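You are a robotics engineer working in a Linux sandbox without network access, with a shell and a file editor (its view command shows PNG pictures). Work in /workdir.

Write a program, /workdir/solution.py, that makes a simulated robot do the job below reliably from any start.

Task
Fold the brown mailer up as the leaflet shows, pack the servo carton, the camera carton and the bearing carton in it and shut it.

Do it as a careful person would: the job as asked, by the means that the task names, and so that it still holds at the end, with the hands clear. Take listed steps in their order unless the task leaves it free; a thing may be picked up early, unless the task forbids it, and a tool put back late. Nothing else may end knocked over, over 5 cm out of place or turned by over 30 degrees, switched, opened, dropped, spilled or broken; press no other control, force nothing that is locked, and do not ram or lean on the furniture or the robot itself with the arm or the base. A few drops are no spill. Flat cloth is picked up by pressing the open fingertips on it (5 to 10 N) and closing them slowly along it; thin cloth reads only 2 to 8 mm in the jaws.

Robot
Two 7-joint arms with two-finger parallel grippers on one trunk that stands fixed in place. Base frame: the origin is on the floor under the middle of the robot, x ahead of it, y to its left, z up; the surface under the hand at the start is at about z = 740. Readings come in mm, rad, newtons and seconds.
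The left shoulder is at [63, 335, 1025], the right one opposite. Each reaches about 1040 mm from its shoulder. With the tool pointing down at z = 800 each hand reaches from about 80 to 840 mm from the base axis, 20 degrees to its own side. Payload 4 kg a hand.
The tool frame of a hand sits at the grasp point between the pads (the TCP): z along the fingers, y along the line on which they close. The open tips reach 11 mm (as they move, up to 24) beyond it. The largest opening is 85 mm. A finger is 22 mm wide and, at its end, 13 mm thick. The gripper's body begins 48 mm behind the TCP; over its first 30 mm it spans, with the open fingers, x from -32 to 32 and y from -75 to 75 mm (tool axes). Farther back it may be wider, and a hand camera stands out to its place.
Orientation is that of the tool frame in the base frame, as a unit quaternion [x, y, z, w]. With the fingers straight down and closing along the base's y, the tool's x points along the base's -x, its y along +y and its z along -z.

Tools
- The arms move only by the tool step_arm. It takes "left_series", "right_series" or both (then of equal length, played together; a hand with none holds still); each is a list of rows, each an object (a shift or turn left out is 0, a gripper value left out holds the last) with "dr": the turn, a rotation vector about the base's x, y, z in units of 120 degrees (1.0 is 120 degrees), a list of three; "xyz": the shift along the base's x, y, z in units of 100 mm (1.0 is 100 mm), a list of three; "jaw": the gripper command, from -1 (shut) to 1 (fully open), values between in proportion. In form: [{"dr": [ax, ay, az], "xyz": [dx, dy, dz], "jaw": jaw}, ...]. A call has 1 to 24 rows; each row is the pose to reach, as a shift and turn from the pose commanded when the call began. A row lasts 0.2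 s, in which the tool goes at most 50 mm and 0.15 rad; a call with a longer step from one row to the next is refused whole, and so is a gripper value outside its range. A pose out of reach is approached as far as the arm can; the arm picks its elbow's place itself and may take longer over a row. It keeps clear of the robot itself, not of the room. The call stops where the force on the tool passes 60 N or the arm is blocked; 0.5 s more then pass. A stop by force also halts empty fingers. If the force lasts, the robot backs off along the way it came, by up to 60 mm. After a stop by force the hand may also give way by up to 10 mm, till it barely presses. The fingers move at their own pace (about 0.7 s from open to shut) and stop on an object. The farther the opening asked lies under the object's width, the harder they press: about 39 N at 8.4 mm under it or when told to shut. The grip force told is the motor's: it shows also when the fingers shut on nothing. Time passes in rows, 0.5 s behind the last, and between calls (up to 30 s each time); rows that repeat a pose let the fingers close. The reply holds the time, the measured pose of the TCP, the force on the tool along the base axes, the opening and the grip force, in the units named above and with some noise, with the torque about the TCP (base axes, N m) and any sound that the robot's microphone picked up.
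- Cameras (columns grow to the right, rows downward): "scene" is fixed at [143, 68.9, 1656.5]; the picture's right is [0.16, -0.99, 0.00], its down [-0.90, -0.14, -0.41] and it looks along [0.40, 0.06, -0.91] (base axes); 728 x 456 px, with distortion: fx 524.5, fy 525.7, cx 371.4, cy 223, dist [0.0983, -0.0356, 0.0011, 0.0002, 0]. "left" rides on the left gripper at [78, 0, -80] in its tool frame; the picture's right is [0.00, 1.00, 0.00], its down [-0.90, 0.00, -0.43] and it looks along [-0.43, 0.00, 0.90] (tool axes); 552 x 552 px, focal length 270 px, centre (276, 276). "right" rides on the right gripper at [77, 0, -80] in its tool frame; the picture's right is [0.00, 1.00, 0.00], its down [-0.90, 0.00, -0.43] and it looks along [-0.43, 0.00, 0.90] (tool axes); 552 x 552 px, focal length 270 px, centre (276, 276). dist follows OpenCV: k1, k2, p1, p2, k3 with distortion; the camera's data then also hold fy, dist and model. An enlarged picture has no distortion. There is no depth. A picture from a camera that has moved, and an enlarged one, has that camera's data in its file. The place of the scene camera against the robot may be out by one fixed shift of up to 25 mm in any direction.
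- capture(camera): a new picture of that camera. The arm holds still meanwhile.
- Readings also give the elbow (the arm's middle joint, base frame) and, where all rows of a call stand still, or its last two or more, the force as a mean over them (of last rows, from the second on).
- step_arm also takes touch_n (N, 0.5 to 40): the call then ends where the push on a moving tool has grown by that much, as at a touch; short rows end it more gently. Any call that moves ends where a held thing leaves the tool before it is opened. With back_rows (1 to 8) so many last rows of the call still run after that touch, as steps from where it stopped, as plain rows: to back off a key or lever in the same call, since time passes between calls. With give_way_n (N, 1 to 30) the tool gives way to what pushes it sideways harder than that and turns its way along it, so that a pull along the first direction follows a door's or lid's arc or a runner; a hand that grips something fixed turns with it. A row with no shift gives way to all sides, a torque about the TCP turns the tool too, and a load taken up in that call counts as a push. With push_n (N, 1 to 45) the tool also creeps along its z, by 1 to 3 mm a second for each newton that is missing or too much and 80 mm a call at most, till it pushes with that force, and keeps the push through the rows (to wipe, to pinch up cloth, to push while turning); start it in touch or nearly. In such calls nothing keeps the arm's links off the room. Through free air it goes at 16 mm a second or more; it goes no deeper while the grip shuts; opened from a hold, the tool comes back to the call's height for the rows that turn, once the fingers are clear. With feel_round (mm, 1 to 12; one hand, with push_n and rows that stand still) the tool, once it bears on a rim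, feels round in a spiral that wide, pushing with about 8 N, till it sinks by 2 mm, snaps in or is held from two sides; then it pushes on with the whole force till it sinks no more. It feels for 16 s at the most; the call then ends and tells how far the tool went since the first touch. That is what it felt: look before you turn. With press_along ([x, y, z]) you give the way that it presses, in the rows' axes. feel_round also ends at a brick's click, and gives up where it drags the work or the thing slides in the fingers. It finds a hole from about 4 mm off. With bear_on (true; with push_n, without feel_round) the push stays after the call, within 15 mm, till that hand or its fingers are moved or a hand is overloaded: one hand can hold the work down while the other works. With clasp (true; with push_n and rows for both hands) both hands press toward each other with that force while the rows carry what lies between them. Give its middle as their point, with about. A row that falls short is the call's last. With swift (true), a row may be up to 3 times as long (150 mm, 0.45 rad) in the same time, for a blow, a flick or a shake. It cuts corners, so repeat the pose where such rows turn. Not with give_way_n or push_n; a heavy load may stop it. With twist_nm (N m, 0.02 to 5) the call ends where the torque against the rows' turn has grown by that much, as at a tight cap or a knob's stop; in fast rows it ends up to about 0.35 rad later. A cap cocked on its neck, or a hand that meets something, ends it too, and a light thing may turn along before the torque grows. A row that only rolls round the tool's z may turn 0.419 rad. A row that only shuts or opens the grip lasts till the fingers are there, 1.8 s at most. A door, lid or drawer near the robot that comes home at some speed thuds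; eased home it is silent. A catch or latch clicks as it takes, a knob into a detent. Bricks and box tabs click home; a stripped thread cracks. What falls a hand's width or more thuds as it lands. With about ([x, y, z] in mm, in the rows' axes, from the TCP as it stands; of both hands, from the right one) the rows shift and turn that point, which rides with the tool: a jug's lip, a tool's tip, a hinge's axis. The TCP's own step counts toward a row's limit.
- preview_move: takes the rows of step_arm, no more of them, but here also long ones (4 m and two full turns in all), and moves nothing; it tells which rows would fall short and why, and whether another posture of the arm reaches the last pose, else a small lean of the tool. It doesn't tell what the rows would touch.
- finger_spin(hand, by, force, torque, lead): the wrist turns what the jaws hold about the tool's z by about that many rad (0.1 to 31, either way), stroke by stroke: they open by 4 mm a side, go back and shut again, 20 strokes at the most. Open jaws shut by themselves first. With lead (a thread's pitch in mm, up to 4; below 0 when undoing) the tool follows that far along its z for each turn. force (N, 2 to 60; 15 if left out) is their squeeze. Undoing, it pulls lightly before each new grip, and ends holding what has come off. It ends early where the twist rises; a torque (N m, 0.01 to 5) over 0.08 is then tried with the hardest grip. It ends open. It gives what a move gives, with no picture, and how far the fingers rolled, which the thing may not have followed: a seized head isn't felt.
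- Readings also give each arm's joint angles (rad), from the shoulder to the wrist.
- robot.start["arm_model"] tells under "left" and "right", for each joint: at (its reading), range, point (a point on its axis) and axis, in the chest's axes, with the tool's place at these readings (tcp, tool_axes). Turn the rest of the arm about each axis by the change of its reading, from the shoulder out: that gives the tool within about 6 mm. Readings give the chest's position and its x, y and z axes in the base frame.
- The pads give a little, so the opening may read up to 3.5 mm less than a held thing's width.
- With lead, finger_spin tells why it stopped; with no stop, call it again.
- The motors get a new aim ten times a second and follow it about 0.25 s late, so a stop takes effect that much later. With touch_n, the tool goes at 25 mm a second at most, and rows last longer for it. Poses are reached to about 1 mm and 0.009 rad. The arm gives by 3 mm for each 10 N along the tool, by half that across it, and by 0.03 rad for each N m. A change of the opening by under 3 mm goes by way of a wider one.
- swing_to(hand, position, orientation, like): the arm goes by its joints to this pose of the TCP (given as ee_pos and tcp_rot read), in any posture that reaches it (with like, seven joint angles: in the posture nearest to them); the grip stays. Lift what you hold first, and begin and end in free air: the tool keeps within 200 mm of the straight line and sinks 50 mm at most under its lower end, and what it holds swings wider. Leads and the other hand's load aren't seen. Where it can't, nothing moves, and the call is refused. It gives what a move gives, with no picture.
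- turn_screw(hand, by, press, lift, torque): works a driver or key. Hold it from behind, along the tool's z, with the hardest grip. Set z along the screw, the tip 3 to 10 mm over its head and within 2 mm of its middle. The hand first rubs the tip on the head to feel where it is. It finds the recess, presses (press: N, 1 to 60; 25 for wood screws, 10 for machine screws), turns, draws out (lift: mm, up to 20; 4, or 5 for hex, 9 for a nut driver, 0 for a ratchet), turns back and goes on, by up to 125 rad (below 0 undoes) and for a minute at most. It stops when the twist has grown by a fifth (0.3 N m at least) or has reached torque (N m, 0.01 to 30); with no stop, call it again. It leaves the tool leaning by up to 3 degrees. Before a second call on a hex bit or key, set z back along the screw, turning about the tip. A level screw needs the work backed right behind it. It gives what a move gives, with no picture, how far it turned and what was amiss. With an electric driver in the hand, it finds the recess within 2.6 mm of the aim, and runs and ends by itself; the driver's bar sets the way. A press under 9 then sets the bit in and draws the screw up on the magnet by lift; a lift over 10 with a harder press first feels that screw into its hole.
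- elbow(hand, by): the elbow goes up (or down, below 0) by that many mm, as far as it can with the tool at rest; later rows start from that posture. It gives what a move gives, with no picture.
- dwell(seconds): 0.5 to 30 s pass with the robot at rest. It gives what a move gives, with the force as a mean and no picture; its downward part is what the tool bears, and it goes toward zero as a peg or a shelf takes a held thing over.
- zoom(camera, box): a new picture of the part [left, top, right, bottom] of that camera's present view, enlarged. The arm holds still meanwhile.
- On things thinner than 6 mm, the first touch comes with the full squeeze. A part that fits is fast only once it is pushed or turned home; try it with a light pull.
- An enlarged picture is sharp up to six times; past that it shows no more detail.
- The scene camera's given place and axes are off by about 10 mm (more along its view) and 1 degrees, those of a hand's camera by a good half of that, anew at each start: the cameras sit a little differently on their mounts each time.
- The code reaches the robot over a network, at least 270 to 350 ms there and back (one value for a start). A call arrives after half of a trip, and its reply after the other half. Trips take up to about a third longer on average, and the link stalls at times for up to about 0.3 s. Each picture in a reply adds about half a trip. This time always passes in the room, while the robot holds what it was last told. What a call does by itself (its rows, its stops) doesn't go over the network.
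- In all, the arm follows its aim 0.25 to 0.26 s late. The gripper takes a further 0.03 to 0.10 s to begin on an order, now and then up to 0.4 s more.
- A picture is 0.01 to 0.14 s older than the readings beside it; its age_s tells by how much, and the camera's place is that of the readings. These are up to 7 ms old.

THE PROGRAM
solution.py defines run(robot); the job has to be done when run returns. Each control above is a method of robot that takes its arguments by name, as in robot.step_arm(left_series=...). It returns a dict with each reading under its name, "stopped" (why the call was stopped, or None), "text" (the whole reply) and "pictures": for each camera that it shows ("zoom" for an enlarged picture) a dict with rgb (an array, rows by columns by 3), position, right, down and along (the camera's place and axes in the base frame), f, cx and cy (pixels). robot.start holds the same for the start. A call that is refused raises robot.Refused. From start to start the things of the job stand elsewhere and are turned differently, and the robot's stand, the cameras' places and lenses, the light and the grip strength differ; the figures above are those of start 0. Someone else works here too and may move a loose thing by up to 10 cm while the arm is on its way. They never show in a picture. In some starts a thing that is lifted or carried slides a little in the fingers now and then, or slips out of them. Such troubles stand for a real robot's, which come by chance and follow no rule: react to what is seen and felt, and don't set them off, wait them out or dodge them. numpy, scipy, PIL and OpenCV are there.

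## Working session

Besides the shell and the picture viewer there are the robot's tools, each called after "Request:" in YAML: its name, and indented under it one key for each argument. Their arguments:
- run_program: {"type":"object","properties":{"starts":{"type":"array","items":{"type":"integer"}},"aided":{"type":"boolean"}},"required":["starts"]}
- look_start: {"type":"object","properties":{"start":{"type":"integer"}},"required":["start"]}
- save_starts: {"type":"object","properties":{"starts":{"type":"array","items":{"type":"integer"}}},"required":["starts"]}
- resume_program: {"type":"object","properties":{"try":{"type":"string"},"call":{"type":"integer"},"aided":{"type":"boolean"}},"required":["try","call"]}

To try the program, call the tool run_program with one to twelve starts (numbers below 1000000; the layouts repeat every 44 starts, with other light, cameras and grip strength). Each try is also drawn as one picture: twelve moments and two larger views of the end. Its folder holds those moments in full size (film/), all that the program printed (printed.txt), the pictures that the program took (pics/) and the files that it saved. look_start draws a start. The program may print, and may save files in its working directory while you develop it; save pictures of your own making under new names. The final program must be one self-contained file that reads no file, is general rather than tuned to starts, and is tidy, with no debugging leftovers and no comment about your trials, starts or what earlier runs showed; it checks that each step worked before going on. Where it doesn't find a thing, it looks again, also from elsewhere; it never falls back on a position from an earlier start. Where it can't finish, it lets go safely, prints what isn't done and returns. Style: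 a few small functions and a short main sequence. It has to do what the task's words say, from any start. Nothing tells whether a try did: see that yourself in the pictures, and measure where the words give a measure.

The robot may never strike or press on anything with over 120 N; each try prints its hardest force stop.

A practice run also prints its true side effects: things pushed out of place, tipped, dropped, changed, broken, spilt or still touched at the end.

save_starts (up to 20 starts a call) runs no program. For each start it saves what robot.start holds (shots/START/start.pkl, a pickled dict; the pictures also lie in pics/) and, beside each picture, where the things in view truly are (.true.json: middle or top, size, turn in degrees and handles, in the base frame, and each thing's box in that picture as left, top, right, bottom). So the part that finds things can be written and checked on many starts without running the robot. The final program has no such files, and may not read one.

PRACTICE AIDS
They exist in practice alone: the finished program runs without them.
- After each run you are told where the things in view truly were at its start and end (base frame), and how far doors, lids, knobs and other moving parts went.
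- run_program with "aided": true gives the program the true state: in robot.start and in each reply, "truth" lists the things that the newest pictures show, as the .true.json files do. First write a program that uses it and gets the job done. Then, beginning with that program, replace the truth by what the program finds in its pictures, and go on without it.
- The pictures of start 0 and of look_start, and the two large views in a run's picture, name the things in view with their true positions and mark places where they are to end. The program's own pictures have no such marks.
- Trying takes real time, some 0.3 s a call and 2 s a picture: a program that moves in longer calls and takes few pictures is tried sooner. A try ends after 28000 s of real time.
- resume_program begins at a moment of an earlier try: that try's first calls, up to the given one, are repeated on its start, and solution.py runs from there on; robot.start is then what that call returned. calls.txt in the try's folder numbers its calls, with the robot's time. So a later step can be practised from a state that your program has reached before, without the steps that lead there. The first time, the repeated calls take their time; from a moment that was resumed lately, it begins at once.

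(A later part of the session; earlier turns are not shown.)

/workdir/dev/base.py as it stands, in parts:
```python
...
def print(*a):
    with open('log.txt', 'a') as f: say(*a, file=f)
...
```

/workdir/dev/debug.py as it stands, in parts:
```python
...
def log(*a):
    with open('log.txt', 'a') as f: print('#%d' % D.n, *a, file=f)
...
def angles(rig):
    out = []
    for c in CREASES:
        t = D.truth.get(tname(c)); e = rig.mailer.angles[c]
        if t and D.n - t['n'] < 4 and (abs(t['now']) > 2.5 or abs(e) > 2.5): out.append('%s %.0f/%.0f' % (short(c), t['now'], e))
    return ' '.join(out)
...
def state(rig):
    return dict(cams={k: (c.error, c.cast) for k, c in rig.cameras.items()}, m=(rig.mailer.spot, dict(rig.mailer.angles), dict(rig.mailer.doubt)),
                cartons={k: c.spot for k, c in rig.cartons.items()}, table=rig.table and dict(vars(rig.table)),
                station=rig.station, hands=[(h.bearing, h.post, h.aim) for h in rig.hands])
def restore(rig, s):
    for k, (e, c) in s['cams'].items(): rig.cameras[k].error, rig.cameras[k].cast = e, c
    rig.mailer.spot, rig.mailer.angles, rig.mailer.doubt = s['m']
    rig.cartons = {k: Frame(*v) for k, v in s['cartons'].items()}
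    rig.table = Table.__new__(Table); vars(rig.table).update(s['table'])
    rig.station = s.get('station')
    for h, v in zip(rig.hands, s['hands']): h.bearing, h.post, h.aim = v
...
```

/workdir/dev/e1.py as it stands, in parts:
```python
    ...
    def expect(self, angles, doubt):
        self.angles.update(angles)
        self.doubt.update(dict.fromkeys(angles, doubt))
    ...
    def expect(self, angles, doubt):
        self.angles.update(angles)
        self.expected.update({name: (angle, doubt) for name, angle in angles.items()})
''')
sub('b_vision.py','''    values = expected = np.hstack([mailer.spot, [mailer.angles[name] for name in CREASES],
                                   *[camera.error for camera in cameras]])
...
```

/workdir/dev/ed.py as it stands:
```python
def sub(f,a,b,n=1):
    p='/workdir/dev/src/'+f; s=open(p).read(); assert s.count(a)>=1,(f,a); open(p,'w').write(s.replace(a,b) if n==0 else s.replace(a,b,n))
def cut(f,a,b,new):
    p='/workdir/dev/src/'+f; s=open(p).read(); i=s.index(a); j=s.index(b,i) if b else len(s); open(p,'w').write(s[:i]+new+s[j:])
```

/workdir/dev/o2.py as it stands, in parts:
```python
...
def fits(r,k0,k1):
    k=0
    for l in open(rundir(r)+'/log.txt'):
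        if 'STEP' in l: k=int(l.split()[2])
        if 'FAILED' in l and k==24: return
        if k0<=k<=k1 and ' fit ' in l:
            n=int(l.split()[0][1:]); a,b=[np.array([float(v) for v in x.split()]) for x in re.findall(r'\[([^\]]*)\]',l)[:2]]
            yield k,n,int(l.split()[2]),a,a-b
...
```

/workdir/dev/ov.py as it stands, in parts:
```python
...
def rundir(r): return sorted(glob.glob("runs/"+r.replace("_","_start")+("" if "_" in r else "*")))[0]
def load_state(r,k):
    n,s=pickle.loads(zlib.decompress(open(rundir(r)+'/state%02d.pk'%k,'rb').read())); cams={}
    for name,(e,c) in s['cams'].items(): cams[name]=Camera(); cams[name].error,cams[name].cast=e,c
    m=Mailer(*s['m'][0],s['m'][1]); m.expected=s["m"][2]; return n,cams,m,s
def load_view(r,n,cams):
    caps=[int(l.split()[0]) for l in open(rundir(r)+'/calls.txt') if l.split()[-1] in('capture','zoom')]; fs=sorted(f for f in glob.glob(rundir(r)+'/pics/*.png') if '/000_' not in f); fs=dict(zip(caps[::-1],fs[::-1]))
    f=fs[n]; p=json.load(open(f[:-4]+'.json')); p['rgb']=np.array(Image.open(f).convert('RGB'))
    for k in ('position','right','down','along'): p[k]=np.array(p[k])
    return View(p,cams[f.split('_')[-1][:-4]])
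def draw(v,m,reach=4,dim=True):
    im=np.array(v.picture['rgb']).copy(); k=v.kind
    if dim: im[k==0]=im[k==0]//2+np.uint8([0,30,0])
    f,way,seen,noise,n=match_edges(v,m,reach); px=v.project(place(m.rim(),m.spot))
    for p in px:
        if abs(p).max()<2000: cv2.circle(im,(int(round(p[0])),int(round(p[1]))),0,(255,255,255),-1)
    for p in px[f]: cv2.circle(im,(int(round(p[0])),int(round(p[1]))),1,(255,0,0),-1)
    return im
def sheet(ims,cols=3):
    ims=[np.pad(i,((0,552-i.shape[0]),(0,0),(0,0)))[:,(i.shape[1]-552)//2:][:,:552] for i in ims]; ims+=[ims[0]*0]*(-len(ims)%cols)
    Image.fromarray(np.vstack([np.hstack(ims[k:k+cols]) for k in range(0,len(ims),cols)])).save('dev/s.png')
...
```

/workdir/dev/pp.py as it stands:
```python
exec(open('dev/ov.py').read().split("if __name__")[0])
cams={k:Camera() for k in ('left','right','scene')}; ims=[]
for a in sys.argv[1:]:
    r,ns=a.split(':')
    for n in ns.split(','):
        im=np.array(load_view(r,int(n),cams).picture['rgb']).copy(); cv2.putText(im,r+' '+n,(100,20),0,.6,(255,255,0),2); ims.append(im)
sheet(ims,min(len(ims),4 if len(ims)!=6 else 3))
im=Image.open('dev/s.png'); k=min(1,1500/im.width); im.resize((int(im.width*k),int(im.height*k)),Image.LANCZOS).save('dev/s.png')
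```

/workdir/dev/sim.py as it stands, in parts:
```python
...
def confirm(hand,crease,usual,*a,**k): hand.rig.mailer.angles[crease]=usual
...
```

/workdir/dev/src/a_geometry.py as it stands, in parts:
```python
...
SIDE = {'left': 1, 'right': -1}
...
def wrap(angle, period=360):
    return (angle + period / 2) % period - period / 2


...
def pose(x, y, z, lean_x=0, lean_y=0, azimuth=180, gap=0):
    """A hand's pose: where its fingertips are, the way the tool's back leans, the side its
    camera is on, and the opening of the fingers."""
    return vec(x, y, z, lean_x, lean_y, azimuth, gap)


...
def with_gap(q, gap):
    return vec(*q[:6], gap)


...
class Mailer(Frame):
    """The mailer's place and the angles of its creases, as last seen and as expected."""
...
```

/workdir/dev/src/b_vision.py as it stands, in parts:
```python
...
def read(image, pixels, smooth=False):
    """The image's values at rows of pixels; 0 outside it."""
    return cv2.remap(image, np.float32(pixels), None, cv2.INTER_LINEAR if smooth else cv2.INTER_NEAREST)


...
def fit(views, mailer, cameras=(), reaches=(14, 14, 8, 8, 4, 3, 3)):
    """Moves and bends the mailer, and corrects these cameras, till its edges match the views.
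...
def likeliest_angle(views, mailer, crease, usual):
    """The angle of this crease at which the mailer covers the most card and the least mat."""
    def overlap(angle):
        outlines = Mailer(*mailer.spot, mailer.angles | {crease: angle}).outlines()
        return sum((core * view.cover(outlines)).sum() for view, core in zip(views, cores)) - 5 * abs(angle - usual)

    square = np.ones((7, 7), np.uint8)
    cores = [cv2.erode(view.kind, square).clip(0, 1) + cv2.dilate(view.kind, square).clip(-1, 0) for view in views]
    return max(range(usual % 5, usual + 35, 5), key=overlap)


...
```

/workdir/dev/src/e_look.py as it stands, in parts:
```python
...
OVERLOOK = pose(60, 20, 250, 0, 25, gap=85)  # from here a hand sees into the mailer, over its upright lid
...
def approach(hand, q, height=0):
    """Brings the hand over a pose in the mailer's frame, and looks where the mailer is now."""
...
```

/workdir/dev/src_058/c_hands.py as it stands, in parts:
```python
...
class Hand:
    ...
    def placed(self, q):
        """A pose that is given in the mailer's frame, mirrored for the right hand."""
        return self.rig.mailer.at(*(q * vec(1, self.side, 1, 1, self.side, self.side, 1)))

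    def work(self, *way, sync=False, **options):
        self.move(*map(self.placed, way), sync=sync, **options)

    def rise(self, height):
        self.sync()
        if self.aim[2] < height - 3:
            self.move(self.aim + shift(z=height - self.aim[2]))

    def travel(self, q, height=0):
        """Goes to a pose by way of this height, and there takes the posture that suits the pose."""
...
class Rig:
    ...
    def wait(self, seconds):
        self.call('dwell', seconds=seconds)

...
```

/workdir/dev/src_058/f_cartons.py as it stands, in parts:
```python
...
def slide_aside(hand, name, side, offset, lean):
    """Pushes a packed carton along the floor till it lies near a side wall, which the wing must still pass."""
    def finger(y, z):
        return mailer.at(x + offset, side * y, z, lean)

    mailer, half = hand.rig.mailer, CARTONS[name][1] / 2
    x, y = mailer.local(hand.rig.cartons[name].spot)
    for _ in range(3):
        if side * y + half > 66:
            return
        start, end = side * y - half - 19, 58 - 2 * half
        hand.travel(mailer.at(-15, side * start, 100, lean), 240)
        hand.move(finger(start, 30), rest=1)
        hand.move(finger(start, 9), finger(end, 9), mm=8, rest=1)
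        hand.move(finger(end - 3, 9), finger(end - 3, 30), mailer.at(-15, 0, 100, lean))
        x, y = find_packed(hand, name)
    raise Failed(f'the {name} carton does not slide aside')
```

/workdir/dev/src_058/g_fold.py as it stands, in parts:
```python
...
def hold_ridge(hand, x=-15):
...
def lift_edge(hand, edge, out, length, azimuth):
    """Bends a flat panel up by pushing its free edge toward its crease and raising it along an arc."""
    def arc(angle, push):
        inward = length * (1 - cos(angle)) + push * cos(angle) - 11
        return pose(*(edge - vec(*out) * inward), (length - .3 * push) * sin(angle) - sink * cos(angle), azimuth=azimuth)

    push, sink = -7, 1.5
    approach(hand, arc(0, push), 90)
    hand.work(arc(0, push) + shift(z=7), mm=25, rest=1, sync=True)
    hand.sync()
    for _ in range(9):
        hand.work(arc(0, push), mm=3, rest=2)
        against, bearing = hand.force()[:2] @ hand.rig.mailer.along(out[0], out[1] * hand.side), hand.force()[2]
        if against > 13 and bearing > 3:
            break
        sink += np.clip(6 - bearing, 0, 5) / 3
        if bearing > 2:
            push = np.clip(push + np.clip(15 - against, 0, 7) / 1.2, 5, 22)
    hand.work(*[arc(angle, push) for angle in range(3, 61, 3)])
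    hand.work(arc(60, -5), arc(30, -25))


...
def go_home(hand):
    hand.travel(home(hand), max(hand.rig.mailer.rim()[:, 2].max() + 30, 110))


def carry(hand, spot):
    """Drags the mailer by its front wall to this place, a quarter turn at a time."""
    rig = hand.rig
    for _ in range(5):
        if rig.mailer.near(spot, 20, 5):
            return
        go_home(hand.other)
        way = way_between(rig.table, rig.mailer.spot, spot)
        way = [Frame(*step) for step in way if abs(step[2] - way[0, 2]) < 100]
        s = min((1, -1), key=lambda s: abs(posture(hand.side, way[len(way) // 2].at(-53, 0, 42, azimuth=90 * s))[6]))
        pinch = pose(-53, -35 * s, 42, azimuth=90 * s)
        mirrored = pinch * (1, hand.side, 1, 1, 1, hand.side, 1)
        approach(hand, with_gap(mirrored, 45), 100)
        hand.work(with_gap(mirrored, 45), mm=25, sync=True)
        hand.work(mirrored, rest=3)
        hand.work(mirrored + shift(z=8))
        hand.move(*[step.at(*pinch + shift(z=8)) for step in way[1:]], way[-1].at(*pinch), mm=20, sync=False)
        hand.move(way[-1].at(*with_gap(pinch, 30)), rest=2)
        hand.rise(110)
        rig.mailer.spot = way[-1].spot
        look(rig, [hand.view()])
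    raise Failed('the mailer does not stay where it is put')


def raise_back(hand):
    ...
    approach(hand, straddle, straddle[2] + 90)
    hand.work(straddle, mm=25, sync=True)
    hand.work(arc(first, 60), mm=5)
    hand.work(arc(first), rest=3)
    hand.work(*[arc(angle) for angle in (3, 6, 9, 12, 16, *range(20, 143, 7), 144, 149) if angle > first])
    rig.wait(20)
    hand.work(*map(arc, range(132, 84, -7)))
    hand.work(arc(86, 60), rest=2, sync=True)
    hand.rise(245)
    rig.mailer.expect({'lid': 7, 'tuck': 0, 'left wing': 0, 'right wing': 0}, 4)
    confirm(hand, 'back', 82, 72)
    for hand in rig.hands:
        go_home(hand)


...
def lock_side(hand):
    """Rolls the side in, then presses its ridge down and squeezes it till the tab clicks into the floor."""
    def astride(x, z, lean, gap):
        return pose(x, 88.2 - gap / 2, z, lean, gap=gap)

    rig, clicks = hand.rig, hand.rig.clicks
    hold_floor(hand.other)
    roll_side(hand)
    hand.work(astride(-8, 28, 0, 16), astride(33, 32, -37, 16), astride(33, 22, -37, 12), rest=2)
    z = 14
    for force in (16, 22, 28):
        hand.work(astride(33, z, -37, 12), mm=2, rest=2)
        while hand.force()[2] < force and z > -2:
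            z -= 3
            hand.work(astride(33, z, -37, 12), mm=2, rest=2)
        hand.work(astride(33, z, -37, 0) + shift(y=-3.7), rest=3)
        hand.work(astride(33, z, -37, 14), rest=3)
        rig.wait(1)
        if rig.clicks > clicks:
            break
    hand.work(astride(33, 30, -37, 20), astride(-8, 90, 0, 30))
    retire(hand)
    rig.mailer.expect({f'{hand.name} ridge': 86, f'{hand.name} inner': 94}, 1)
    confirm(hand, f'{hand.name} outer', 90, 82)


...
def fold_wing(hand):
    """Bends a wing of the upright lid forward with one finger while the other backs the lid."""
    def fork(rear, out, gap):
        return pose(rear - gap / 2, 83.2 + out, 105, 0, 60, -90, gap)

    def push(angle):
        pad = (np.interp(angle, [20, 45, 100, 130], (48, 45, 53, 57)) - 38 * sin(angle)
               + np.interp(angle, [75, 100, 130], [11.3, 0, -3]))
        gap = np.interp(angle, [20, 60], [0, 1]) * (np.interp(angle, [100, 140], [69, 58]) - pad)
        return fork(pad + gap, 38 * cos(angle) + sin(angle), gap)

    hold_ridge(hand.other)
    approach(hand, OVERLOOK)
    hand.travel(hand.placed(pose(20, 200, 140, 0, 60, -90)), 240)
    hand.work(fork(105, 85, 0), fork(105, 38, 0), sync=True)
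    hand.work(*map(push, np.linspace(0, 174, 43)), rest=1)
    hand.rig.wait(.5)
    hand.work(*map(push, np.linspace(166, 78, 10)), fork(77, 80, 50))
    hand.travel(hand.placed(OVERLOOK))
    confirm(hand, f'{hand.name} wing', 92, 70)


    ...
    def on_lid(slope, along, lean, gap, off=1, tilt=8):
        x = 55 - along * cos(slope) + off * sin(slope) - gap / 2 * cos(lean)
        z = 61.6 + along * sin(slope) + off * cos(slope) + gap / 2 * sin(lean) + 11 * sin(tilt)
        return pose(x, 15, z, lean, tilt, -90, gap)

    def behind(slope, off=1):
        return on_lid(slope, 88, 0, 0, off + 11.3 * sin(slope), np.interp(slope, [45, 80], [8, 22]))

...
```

```bash
cd /workdir; dev/J 058_start0 563 585; echo; dev/J 058_start0 609 682; python3 dev/pp.py 058_0:565,611,635,658,680
```

```text
#564 | [-3 92 59] F[0 1 19] | [60 -20 249] F[1 1 0] 
#566 | [-2 92 59] F[-1 1 21] | [95 -16 239] F[-2 1 0] 
#567 | [-2 92 59] F[0 0 20] | [93 -17 150] F[0 0 0] 
#568 | [-2 92 59] F[-1 0 21] | [-25 -13 125] F[0 0 0] 
#569 | [-2 92 59] F[-1 1 19] | [-34 -14 127] F[-2 0 3] 
#570 | [-2 92 59] F[-1 1 19] | [-14 -15 109] F[-1 0 3] 
#571 | [-2 92 59] F[0 1 20] | [-27 -15 83] F[-1 0 1] 
#572 | [-2 92 59] F[0 1 20] | [-41 -14 90] F[1 -1 1] 
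#573 | [-2 93 59] F[0 1 19] | [-40 -14 71] F[5 0 14] 
#574 | dwell | [-2 93 59] F[-1 1 19] | [-40 -14 71] F[5 0 13] 
#575 | [-2 93 59] F[-1 2 20] | [-45 -14 100] F[1 1 0] 
#576 | [-2 93 59] F[-2 1 20] | [-46 -13 111] F[1 0 0] 
#577 | [-2 93 59] F[-2 1 20] | [-84 -32 111] F[0 0 0] 
#578 | swing | [-2 93 59] F[-1 0 20] | [-81 -30 110] F[0 0 0] 
#579 | [-2 93 59] F[0 0 19] | [-84 -30 50] F[0 0 0] 
#580 | [-1 93 59] F[0 1 19] | [-63 -30 51] F[-5 -4 3] 
#581 | [-1 93 59] F[0 1 19] | [-82 -31 112] F[1 0 1] 
#582 | [-3 92 87] F[1 0 0] | [-81 -31 112] F[0 0 -1] 
#583 | [-2 93 140] F[-1 -1 0] | [-81 -31 112] F[0 -1 1] 
#585 | [-2 93 140] F[0 0 0] | [-81 -31 112] F[0 0 0] 

#609 | [-12 93 59] F[0 3 20] | [59 -22 250] F[0 0 0] 
#610 | swing | [-12 93 59] F[0 2 20] | [60 -20 251] F[-1 0 -1] 
#612 | [-11 94 59] F[0 3 19] | [60 -21 250] F[0 0 0] 
#613 | [-11 94 59] F[1 3 20] | [87 -16 239] F[-1 0 -1] 
#614 | [-11 94 59] F[0 2 19] | [88 -16 239] F[0 0 0] 
#615 | [-11 94 59] F[0 2 19] | [95 -18 154] F[0 0 0] 
#616 | [-11 93 59] F[0 2 19] | [-22 -15 123] F[0 0 1] 
#617 | [-11 93 59] F[0 2 20] | [-32 -15 124] F[-3 0 2] 
#618 | [-11 93 60] F[0 3 21] | [-12 -14 108] F[-2 0 2] 
#619 | [-11 93 60] F[0 2 20] | [-25 -15 82] F[-3 0 0] 
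#620 | [-11 93 60] F[0 2 19] | [-40 -15 88] F[1 0 2] 
#621 | [-11 93 60] F[1 1 19] | [-40 -13 71] F[4 3 14] 
#622 | dwell | [-11 93 60] F[0 1 19] | [-41 -13 69] F[4 3 12] 
#623 | [-11 93 60] F[-2 1 19] | [-45 -15 103] F[0 0 0] 
#624 | [-11 93 60] F[-2 1 18] | [-45 -14 109] F[0 0 1] 
#625 | [-11 93 60] F[-1 1 20] | [-81 -31 109] F[0 1 0] 
#626 | swing | [-11 93 60] F[-2 1 19] | [-82 -30 109] F[0 1 0] 
#627 | [-11 93 60] F[-2 2 19] | [-82 -31 50] F[0 0 0] 
#628 | [-11 93 60] F[0 1 19] | [-63 -31 50] F[-3 -2 1] 
#629 | [-11 93 60] F[-2 1 19] | [-82 -31 111] F[-1 0 1] 
#630 | [-14 95 84] F[0 0 1] | [-82 -31 110] F[-1 0 1] 
#631 | [-14 95 141] F[1 0 0] | [-82 -31 110] F[-1 0 0] 
#632 | swing | [-13 95 140] F[0 0 0] | [-82 -31 110] F[-1 0 0] 
#633 | [-20 221 139] F[0 -1 0] | [-82 -30 110] F[0 0 0] 
#634 | [-20 221 139] F[0 -1 -1] | [-1 -188 111] F[0 0 -1] 
#637 | [-21 222 139] F[0 0 0] | [-2 -187 111] F[0 0 0] 
#638 | [-21 230 188] F[0 1 0] | [-2 -187 111] F[0 0 0] 
#639 | [-68 292 280] F[0 1 -1] | [-2 -187 111] F[0 0 -1] 
#640 | [-68 292 280] F[0 0 0] | [-2 -187 111] F[0 0 0] 
#641 | [-68 292 280] F[1 -1 0] | [-1 -214 152] F[0 0 0] 
#642 | [-68 292 280] F[0 -1 -1] | [-189 -266 282] F[0 0 -1] 
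#643 | [-68 292 280] F[1 0 0] | [-18 -218 138] F[0 0 0] 
#644 | [-18 217 139] F[-1 0 0] | [-18 -218 139] F[0 0 0] 
#645 | swing | [-18 217 138] F[-1 -1 0] | [-18 -218 139] F[0 1 -1] 
#646 | [-25 219 141] F[1 0 -1] | [-18 -218 139] F[0 0 0] 
#647 | [-26 106 98] F[0 0 1] | [-18 -218 139] F[0 1 0] 
#649 | [-26 95 68] F[0 -1 0] | [-17 -217 139] F[0 0 0] 
#650 | [-14 93 69] F[-1 0 0] | [-17 -217 139] F[1 0 0] 
#652 | [-15 92 69] F[0 0 0] | [-18 -217 139] F[1 0 0] 
#653 | [-15 92 61] F[0 0 3] | [-18 -217 139] F[0 1 0] 
#654 | [-15 91 61] F[-3 1 18] | [-18 -217 139] F[0 0 0] 
#655 | [-15 91 61] F[-2 0 20] | [-17 -219 250] F[0 0 0] 
#656 | [-15 91 61] F[-3 1 19] | [56 -19 250] F[0 0 0] 
#657 | swing | [-15 91 61] F[-3 1 18] | [60 -20 251] F[-1 0 1] 
#659 | [-15 94 61] F[-2 1 19] | [60 -19 249] F[-1 1 1] 
#660 | [-15 94 61] F[-2 1 21] | [90 -16 241] F[0 1 0] 
#661 | [-15 94 61] F[-2 1 21] | [93 -16 151] F[-1 0 -1] 
#662 | [-15 94 61] F[-2 1 21] | [-23 -15 122] F[1 0 1] 
#663 | [-15 94 61] F[-2 1 20] | [-31 -15 123] F[0 0 0] 
#664 | [-15 94 61] F[-2 0 21] | [-14 -16 106] F[1 0 0] 
#665 | [-14 94 61] F[-2 0 21] | [-25 -16 81] F[-2 0 1] 
#666 | [-14 94 61] F[-1 1 21] | [-41 -16 88] F[-1 0 0] 
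#667 | [-14 94 61] F[-1 1 20] | [-44 -16 61] F[0 1 3] 
#668 | dwell | [-14 94 61] F[-1 1 20] | [-44 -16 61] F[0 1 2] 
#669 | [-14 94 61] F[-1 0 20] | [-45 -17 110] F[0 0 1] 
#670 | [-14 94 61] F[-1 0 21] | [-81 -31 111] F[0 0 0] 
#671 | swing | [-14 94 61] F[-3 2 20] | [-82 -30 110] F[0 0 0] 
#672 | [-14 94 61] F[-1 1 21] | [-82 -28 49] F[-1 0 0] 
#673 | [-14 94 61] F[-1 1 21] | [-62 -29 49] F[-2 -2 0] 
#674 | [-14 93 61] F[-2 2 21] | [-84 -29 109] F[0 0 0] 
#675 | [-15 95 92] F[-1 0 -1] | [-84 -30 109] F[0 -1 0] 
#676 | [-15 94 139] F[0 0 0] | [-83 -30 109] F[0 0 0] 
#677 | swing | [-16 95 140] F[0 0 0] | [-83 -30 109] F[0 0 0] 
#678 | [-18 218 139] F[1 0 -1] | [-83 -30 109] F[1 0 0] 
#679 | [-18 217 139] F[1 0 0] | [4 -190 114] F[0 0 0] 
#682 | [-72 294 281] F[1 0 0] | [2 -193 114] F[-1 1 0] Traceback (most recent call last):
  File "/workdir/dev/pp.py", line 6, in <module>
    im=np.array(load_view(r,int(n),cams).picture['rgb']).copy(); cv2.putText(im,r+' '+n,(100,20),0,.6,(255,255,0),2); ims.append(im)
                ~~~~~~~~~^^^^^^^^^^^^^^^
  File "<string>", line 12, in load_view
KeyError: 611
```

View /workdir/dev/s.png

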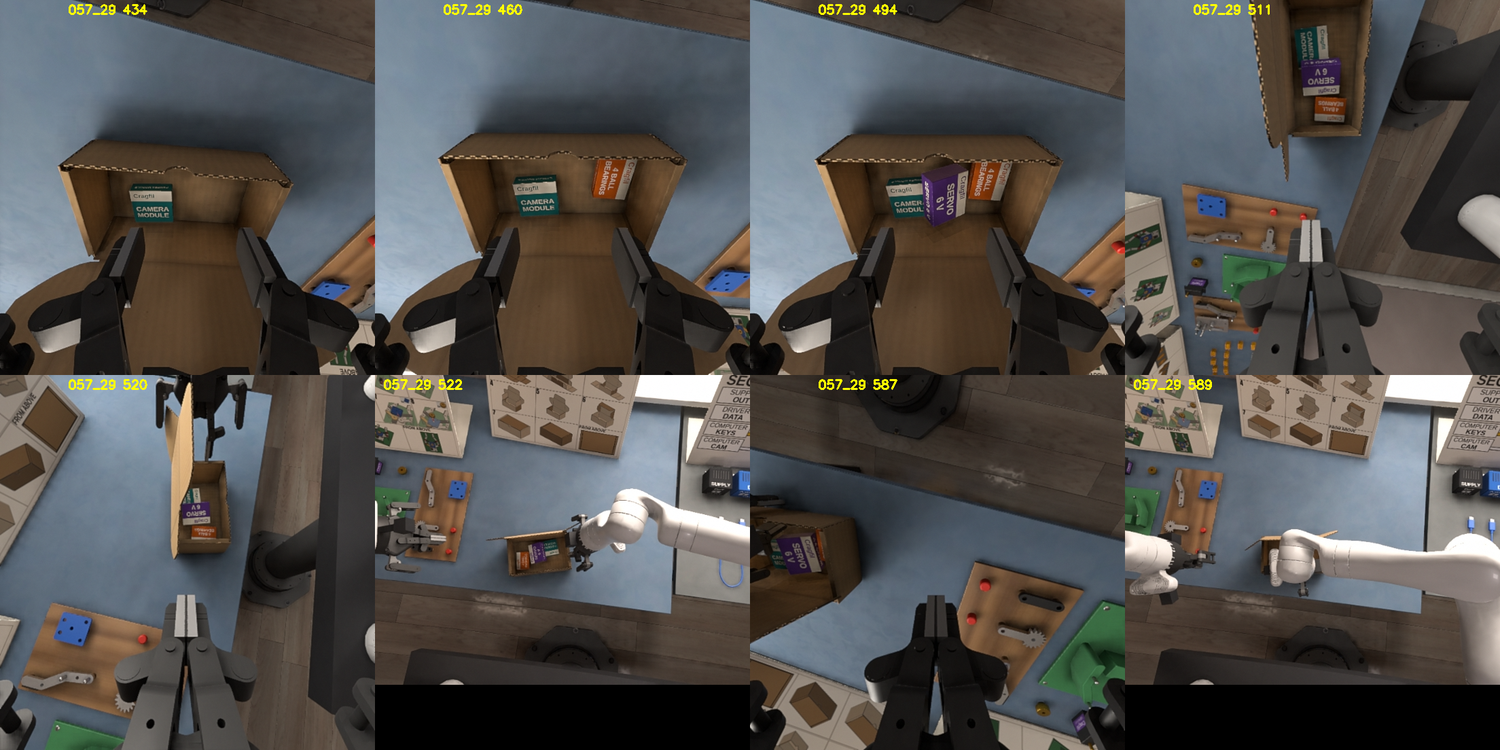

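```bash
cd /workdir; W=220 dev/lg 058_start29 | sed -n '/STEP 5/,$p' | head -30; W=200 dev/lg 058 'confirm back' | head -30; python3 dev/pp.py 058_29:143,144 058_0:634,679
```

```text
#104 STEP 5 raise_back left t=277 17:18:18
#106   fit 1 m 1.07 d 0.2 [430.4 139.4   4.6] err [ 1.4 -0.6 -0.4] 
#111   fit 1 m 1.09 d 0.4 [431.9 139.7   4.6] err [ 1.9 -0.3 -0.4] 
#121   fit 1 m 1.27 d 0.5 [428.1 140.9   5.3] err [2.1 0.9 0.3] 
#121  confirm tuck 28 | Fr 88/88 Tu 27/28 LFE -8/-8
#122 held-stop
#125   fit 1 m 1.01 d 0.4 [427.9 139.8   5.3] err [ 1.9 -0.2  0.3] 
#132   fit 1 m 0.97 d 0.2 [427.7 139.8   5.4] err [ 1.7 -0.2  0.4] 
#143   fit 1 m 0.73 d 0.5 [442.4 141.8   4.1] err [15.4  0.8 -0.9] 
#143  confirm back 118 | Fr 88/76 Ba 78/118 Li 16/9 Tu -6/0 LW 0/3 RFE 1/-3
#146 held-stop
#148 STEP 6 move_on t=390 17:19:48
#151   fit 1 m 0.01 d 6.7 [437.  141.5   1.9] err [10.   0.5 -3.1] 
#153   fit 3 m 0.07 d 1.3 [440.6 254.2  37.7] err [ 13.6 113.2  32.7] 
#153 FAILED the mailer is not seen [-50 333 280] F[0 0 1] [-55 -36 101] F[0 0 1] [ -78.   51. -110.  102.   47.   98.  146.] [ 22.  59. -67.  79.  54.  76.   3.]
#163   fit 1 m 0.00 d 8.1 [442.4 141.8   4.1] err [15.4  0.8 -0.9] 
#165   fit 3 m 0.42 d 0.9 [423.4 188.1   5.4] err [-3.6 47.1  0.4] 
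#165 FAILED the mailer is not seen [-49 332 280] F[-1  1  0] [-52 -33 100] F[1 1 0] [ -77.   51. -110.  101.   47.   98.  146.] [ 22.  60. -67.  79.  55.  76.   4.]
#175   fit 1 m 0.00 d 8.1 [442.4 141.8   4.1] err [15.4  0.8 -0.9] 
#177   fit 3 m 0.06 d 1.1 [440.5 254.4  37.4] err [ 13.5 113.4  32.4] 
#177 FAILED the mailer is not seen [-49 334 279] F[0 0 0] [-54 -36 101] F[ 0 -1 -1] [ -78.   51. -110.  102.   47.   98.  146.] [ 22.  60. -68.  79.  56.  77.   3.]
#187   fit 1 m 0.00 d 8.1 [442.4 141.8   4.1] err [15.4  0.8 -0.9] 
#189   fit 3 m 0.07 d 1.4 [411.5 197.  -14.7] err [-15.5  56.  -19.7] 
#189 FAILED the mailer is not seen [-49 333 280] F[0 0 0] [-53 -36 101] F[0 0 1] [ -78.   51. -110.  102.   47.   97.  146.] [ 22.  60. -68.  79.  55.  77.   3.]
#190 angles Fr 88/76 Ba 77/118 Li 16/9 Tu -6/0 LFE -8/-8 LW 0/3 RFE 1/-3
#190 END t=450 17:20:27
17:39
== 058_start0
#190  confirm back 81 | Fr 86/112 Ba 83/81 Li 4/10 Tu -1/-8 RFE -1/-3 RW 0/-8
#276  confirm back 83 | Fr 87/80 Ba 83/83 Li 3/3 LFE 92/95 LBE 92/90 LW 1/6 RFE 91/88 RBE 88/88 RW 4/2
== 058_start4
#175  confirm back 82 | Fr 87/87 Ba 83/82 Li 1/3
#265  confirm back 83 | Fr 87/80 Ba 84/83 Li 0/4 LFE 82/85 LBE 88/93 LW 0/-5 RFE 87/88 RBE 88/88
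== 058_start14
#184  confirm back 78 | Fr 86/86 Ba 82/78 Li 6/13 Tu -2/-6 LW 0/3
#272  confirm back 83 | Fr 87/85 Ba 83/83 Li 4/5 LFE 86/93 LBE 87/89 RFE 86/88 RBE 86/88 RW 7/5
== 058_start23
#154  confirm back 78 | Fr 87/87 Ba 79/78 Li 13/12 Tu -4/-0 LW 0/5
#244  confirm back 80 | Fr 87/86 Ba 80/80 Li 10/12 LFE 88/89 LBE 85/84 RFE 89/88 RBE 86/88 RW 7/4
== 058_start29
#143  confirm back 118 | Fr 88/76 Ba 78/118 Li 16/9 Tu -6/0 LW 0/3 RFE 1/-3
== 058_start43
17:39Traceback (most recent call last):
  File "/workdir/dev/pp.py", line 6, in <module>
    im=np.array(load_view(r,int(n),cams).picture['rgb']).copy(); cv2.putText(im,r+' '+n,(100,20),0,.6,(255,255,0),2); ims.append(im)
                ~~~~~~~~~^^^^^^^^^^^^^^^
  File "<string>", line 12, in load_view
KeyError: 144
```

```bash
cd /workdir; python3 dev/pp.py 058_29:142,143 058_0:189,190,634,679
```

```text
(no output)
```

View /workdir/dev/s.png

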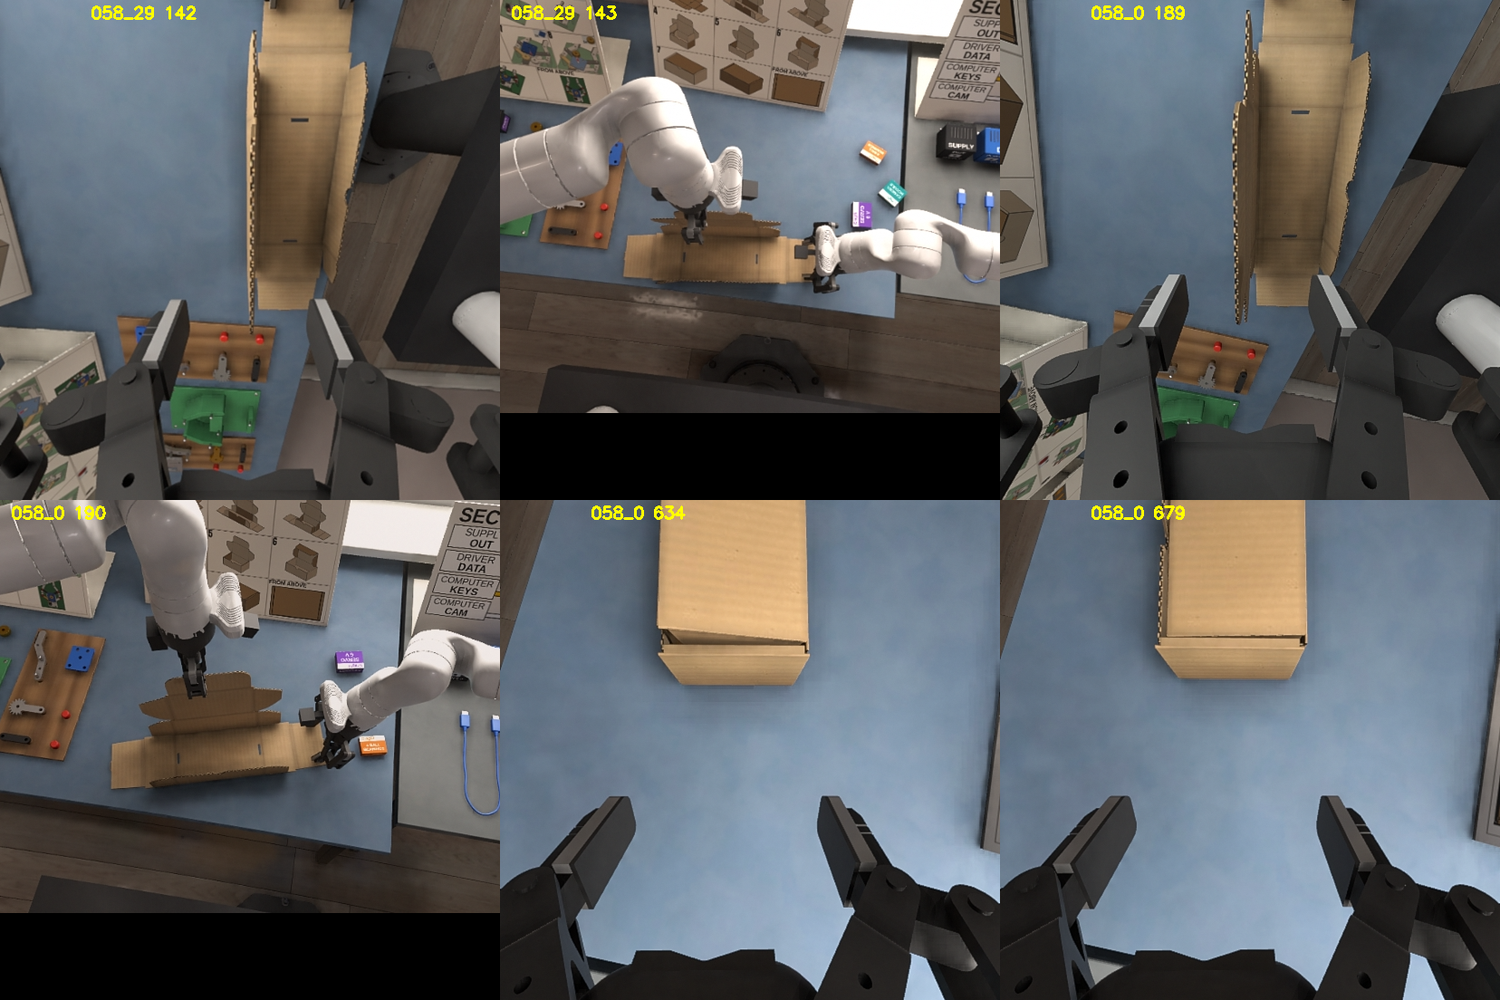

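```bash
cd /workdir; cat > dev/o3.py <<'EOF'
exec(open('dev/o2.py').read().split("if __name__=='__main__':\n  for")[0])
ims=[]
for r in ('058_0','058_4','058_14','058_23'):
    _,cams,m0,s=load_state(r,16); fs={n:t for k,n,nv,est,t in fits(r,16,24)}
    for l in open(rundir(r)+'/log.txt'):
        n=int(l.split()[0][1:])
        if 'confirm' in l and n in fs and ('wing' in l or 'tuck' in l):
            c=l.split('confirm ')[1].split(' |')[0].rsplit(' ',1)[0]; vs=[load_view(r,n-1,cams),load_view(r,n,cams)]
            m=Mailer(*(fs[n]+(1,1,.3)))
            for side in SIDE: m.expect({side+' outer':90,side+' ridge':85,side+' inner':95,side+' front ear':90,side+' back ear':90},.5)
            m.expect({'front':86,'back':85},1); m.expect({'lid':5},4); m.expect({'tuck':0,'left wing':0,'right wing':0},3)
            if c!='left wing': m.expect({'left wing':94},4)
            if c=='right wing': m.expect({'tuck':55},5)
            u=52 if c=='tuck' else 92
            print(r,n,c,[likeliest_angle(v,m,c,u) for v in (vs,vs[:1],vs[1:])],end=' '); m.expect({c:likeliest_angle(vs,m,c,u)},5)
            q=fit(vs[:1],m); print('%.0f'%m.angles[c],wrap(m.spot-fs[n]),np.round(q,1),l.split('|')[1][:60].strip())
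            if c=='tuck': ims.append(draw(vs[0],m))
sheet(ims[:6])
EOF
python3 dev/o3.py
```

```text
058_0 513 left wing [97, 97, 92] 100 [ 1.3 -0.2  0.2] [1.1 0.8] Fr 87/94 Ba 84/77 Li 1/7 LW 96/89 RFE 91/76 RBE 91/100 RW 3
058_0 549 tuck [52, 52, 52] 55 [ 1.9 -0.4 -0.3] [1.3 0.8] Fr 87/94 Ba 84/77 Li 4/10 Tu 56/56 LFE 91/95 LBE 91/105 LW
058_0 563 right wing [92, 92, 92] 93 [ 0.1 -0.2  0. ] [1.2 0.8] Fr 87/97 Ba 91/81 Li 2/12 Tu 56/54 LFE 91/95 LBE 91/105 LW
058_4 502 left wing [97, 97, 92] 99 [-0.7 -0.7 -0.6] [1.2 0.8] Fr 83/81 Ba 86/88 Li -1/-4 LW 96/98 RFE 91/82 RBE 91/97 RO
058_4 538 tuck [52, 52, 52] 54 [-2.5 -1.5  0.3] [1.4 0.8] Fr 83/92 Ba 86/77 Li 1/9 Tu 55/55 LFE 90/75 LBE 90/84 LW 96
058_4 552 right wing [92, 92, 92] 100 [-4.8 -1.7 -0.2] [1.4 0.9] Fr 83/97 Ba 91/81 Li 0/9 Tu 55/55 LFE 90/75 LBE 90/86 LW 96
058_14 511 left wing [92, 92, 92] 99 [ 1.6  1.4 -0.6] [0.9 0.8] Fr 86/75 Ba 83/94 Li 3/-8 LW 96/99 RFE 91/83 RBE 91/97 RW 7
058_14 548 tuck [52, 52, 52] 54 [0.6 0.5 0.2] [1.2 0.8] Fr 86/93 Ba 84/77 Li 5/11 Tu 55/54 LFE 89/86 LBE 89/95 LW 9
058_14 561 right wing [92, 92, 92] 99 [-2.1 -0.  -0. ] [1.3 0.9] Fr 86/95 Ba 90/83 Li 3/9 Tu 54/55 LFE 90/75 LBE 90/95 LW 96
058_23 485 left wing [92, 92, 92] 99 [0.1 1.  0. ] [1.3 0.8] Fr 87/96 Ba 86/76 Li 9/19 Tu -4/-3 LW 96/98 RFE 90/76 RBE 9
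058_23 521 tuck [62, 62, 52] 53 [ 1.1  1.5 -0.1] [1.1 0.8] Fr 87/95 Ba 83/74 Li 10/19 Tu 52/20 LFE 90/73 LBE 90/84 LW
058_23 566 tuck [52, 52, 52] 58 [ 0.2  1.2 -0.5] [1.1 0.8] Fr 87/97 Ba 83/73 Li 4/15 Tu 59/29 LFE 90/72 LBE 90/84 LW 9
058_23 579 right wing [92, 92, 92] 98 [-3.2 -0.1  0.2] [1.3 0.6] Fr 87/97 Ba 91/82 Li 4/13 Tu 59/53 LFE 90/70 LBE 90/84 LW 9
```

View /workdir/dev/s.png

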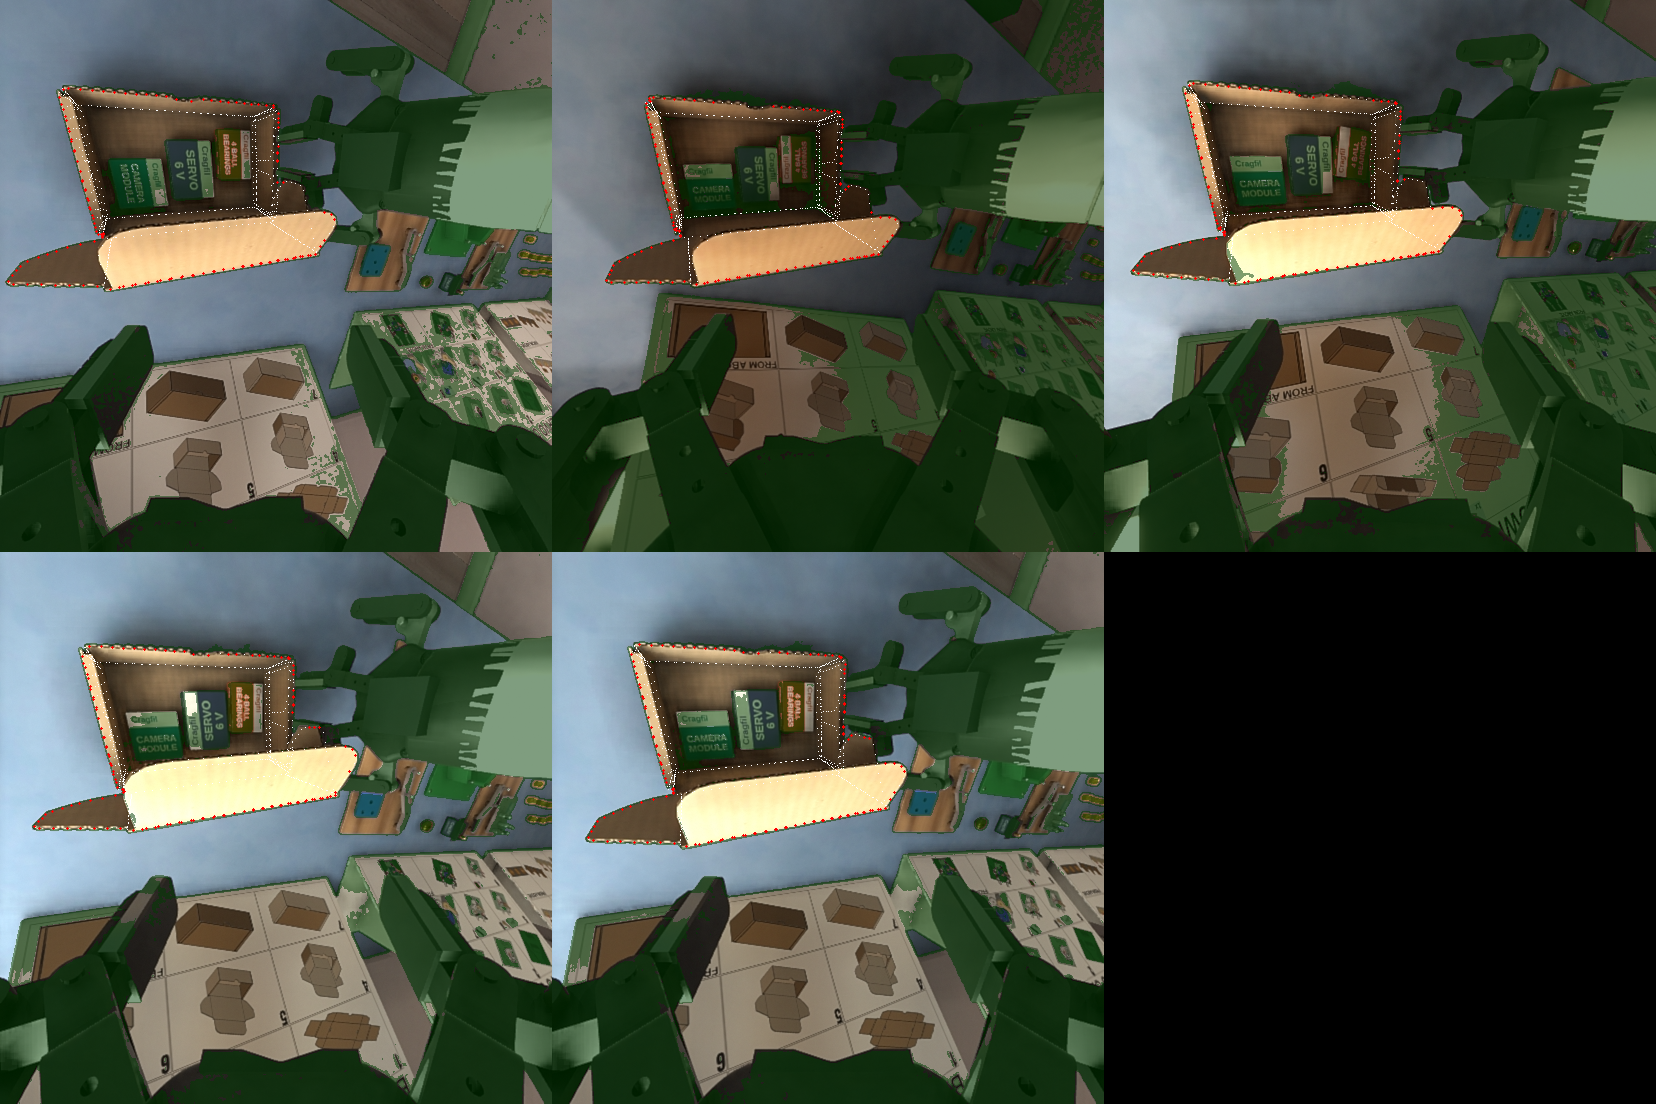

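```bash
cd /workdir/dev; cat > e2.py <<'EOF'
from ed import *
sub('b_vision.py','range(usual % 5, usual + 35, 5)','range(usual % 5, usual + 15, 5)')
sub('g_fold.py','''        if against > 13 and bearing > 3:
            break
        sink += np.clip(6 - bearing, 0, 5) / 3
        if bearing > 2:
''','''        if against > 13 and (bearing > 3 or sink == 5):
            break
        sink = min(sink + np.clip(6 - bearing, 0, 5) / 3, 5)
        if bearing > 2 or sink == 5:
''')
sub('g_fold.py','''    hand.rise(245)
''','''    hand.rise(245)
    hand.work(pose(-10, 15, 245, azimuth=-90, gap=60))
''')
sub('g_fold.py','''    rig.mailer.expect({f'{hand.name} ridge': 86, f'{hand.name} inner': 94}, 1)
    confirm(hand, f'{hand.name} outer', 90, 82)
''','''    locked = {'front ear': 90, 'back ear': 90, 'outer': 90, 'ridge': 85, 'inner': 95}
    locked = {f'{hand.name} {name}': angle for name, angle in locked.items()} | {'front': 86, 'back': 85}
    rig.mailer.expect(locked, 1)
    confirm(hand, f'{hand.name} outer', 90, 82)
    rig.mailer.expect(locked, .8)
''')
sub('g_fold.py','np.linspace(0, 174, 43)','np.linspace(0, 166, 41)')
sub('g_fold.py','np.linspace(166, 78, 10)','np.linspace(158, 74, 10)')
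sub('f_cartons.py','half > 66','half > 63')
sub('f_cartons.py','58 - 2 * half','55 - 2 * half')
cut('g_fold.py','''    rig = hand.rig
    hold_ridge(hand.other)
    approach(hand, OVERLOOK)
    rig.station = None''',None,'''    rig, lookout = hand.rig, pose(100, 150, 140, 0, 35, -90, 85)
    hold_ridge(hand.other)
    hand.travel(hand.placed(lookout), 250)
    approach(hand, lookout)
    rig.station = None
    hand.work(with_gap(lookout, 0), rest=2)
    hand.work(behind(96, 17), mm=25)
    hand.work(*map(behind, np.linspace(96, 43, 14)), on_lid(37, 99, 0, 0), rest=1)
    hand.work(on_lid(43, 89, 0, 46), rest=3)
    hand.work(on_lid(43, 70, -12, 36), mm=3, rest=1)
    hand.work(*[on_lid(slope, 70, slope - 55, 36) for slope in range(41, 22, -2)], rest=1)
    hand.work(on_lid(22, 70, -10, 50), on_lid(20, 70, 0, 60), mm=4, rest=1)
    hand.work(*[on_lid(slope, 70, 0, 60) for slope in np.linspace(20, -3, 9)], rest=2)
    rig.wait(5)
    hand.travel(hand.placed(pose(-82, 30, 50, azimuth=-90)), 110)
    hand.work(pose(-61, 30, 50, azimuth=-90), mm=4, rest=2)
    hand.work(pose(-82, 30, 50, azimuth=-90))
    hand.travel(hand.placed(lookout))
    rig.mailer.expect({'front': 90, 'back': 88, 'tuck': 88}, 1.5)
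    confirm(hand, 'lid', 92, 85)
    go_home(hand)
    go_home(hand.other)
''')
EOF
python3 e2.py; sed -i 's/dict(rig.mailer.doubt)/dict(rig.mailer.expected)/; s/rig.mailer.angles, rig.mailer.doubt = /rig.mailer.angles, rig.mailer.expected = /; /D.fits/d' debug.py; grep -n doubt sim.py tr.py debug.py; cd ..; python3 dev/sim.py 0: 0 29 14 2>&1 | tail -20; dev/mk 0: fail=4
```

```text
Traceback (most recent call last):
  File "/workdir/dev/sim.py", line 111, in <module>
    with mp.Pool() as p: res=p.starmap(dry,[(n,int(a[0]),int(a[1])) for n in ns])
                                                         ~~~^^^^^^
ValueError: invalid literal for int() with base 10: ''
1500 lines 17:40
```

```bash
cd /workdir; sed -n 60,125p dev/sim.py
```

```text
        q=solve(ARMS[hand],np.array(position),Rotation.from_quat(orientation).as_matrix(),np.array(like)); q0=s.q[hand]
        dev=max(np.linalg.norm(ARMS[hand].fk(q0+u*(q-q0))[0]-(ARMS[hand].fk(q0)[0]*(1-u)+u*np.array(position))) for u in np.linspace(0,1,7))
        r=s.rec.setdefault(s.key,{}); r['swing']=min(r.get('swing',0),-dev); r['like']=min(r.get('like',0),-np.degrees(abs(q-like).max())); s.trace.append((s.key,hand,'SWING',round(dev),np.degrees(q0).round(),np.degrees(q).round(),np.round(position)))
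        s.q[hand]=q; s.note(hand,0); s.t+=3; return s.reply()
    def elbow(s,hand,by):
        arm=ARMS[hand]; q=s.q[hand]; x,T,P,_=arm.fk(q); z=P[3][2]+by
        for _ in range(30):
            e=z-arm.fk(q)[2][3][2]
            if abs(e)<3: break
            n=np.linalg.svd(arm.jac(q)[2])[2][-1]; g=(arm.fk(q+1e-3*n)[2][3][2]-arm.fk(q)[2][3][2])/1e-3
            q=arm.step(q+n*np.clip(e/g,-.1,.1),x,T,it=2)
        s.q[hand]=q; s.note(hand,0); s.trace.append((s.key,hand,'ELBOW',round(by),np.degrees(q).round())); s.t+=2; return s.reply()
    def dwell(s,seconds): s.t+=seconds; return s.reply()
def layouts():
    if not os.path.exists('dev/layouts.pk'):
        from v1 import start
        out=[]
        for n in range(44):
            s,T=start(n); M=T['brown mailer']; cams={k:Camera() for k in s['pictures']}
            views=[View(p,cams[k]) for k,p in s['pictures'].items()]
            m=Mailer(*M['centre'][:2],wrap(M['yaw']+90)); fit(views,m,list(cams.values()),(24,20,14,14,8,8,4,3,3)); learn_casts(views,m)
            out.append(dict(start={k:v for k,v in s.items() if k!='pictures'},spot=m.spot,mat=mat_seen(views,m),cart={nm:(*T[nm+' carton']['centre'][:2],T[nm+' carton']['yaw']) for nm in CARTONS}))
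        pickle.dump(out,open('dev/layouts.pk','wb'))
    return pickle.load(open('dev/layouts.pk','rb'))
Rig.view=lambda s,c:None
def look(rig,views,*a): pass
def confirm(hand,crease,usual,*a,**k): hand.rig.mailer.angles[crease]=usual
def seek_carton(*a): pass
def find_carton(views,m,name,w):
    k=getattr(m,"k",0); m.k=k+1
    return Frame(*m.at(*[(16,-10),(16,-48),(-10,14),(-10,52),(4,5)][min(k,4)],0)[:3])
def survey(rig):
    for hand in rig.hands: hand.swing(home(hand))
    for hand in rig.hands: views_around(hand)
    rig.mailer=Mailer(*rig.L['spot']); rig.table=Table(*rig.L['mat']); rig.cartons={k:Frame(*v) for k,v in rig.L['cart'].items()}
Hand.is_free=lambda s:True
if os.path.exists('dev/sim_patch.py'): exec(open('dev/sim_patch.py').read())
def dry(n,first=0,last=99):
    L=LAY[n]; robot=Fake(L['start']); rig=Rig(robot); rig.L=L; robot.rig=rig
    for k,(step,*args) in enumerate(list_steps(rig)[:last]):
        robot.key='%d %s'%(k,step.__name__[:11])
        if 0<k<first:
            if k==6: rig.mailer.spot=rig.table.sides_place
            continue
        try: step(*args)
        except Failed as e: robot.rec.setdefault(robot.key,{})['FAIL']=-1; robot.why=str(e)
    return robot.rec,robot.t,rig.table.sides_place,robot.trace
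LIM={'j1':15,'j2':15,'j3':15,'j4':4,'j5':15,'j6':12,'j7':15,'sing':20,'elbow':200,'short':-2,'arms':8,'hands':0,'swing':-25,'like':-10,'FAIL':0}
LAY=layouts()
if __name__=='__main__':
    a=(sys.argv[1] if len(sys.argv)>1 else '0:99').split(':'); ns=[int(v) for v in sys.argv[2:]] or range(44)
    with mp.Pool() as p: res=p.starmap(dry,[(n,int(a[0]),int(a[1])) for n in ns])
    pickle.dump(dict(zip(ns,res)),open('dev/sim.pk','wb'))
    for key in res[0][0]:
        if key.startswith('0 ') and int(a[0]): continue
        out=[]
        for k in sorted({k for r in res for k in r[0].get(key,{})}):
            bad=sorted((round(r[0][key][k]),n) for n,r in zip(ns,res) if r[0].get(key,{}).get(k,1e9)<LIM[k.lstrip('LR') if k!='FAIL' else k])
            if bad: out.append('%s(%d) %s'%(k,len(bad),' '.join('%d@%d'%b for b in bad[:3])))
        print(key,'|',' | '.join(out))
    print('time',np.mean([r[1] for r in res]).round())
```

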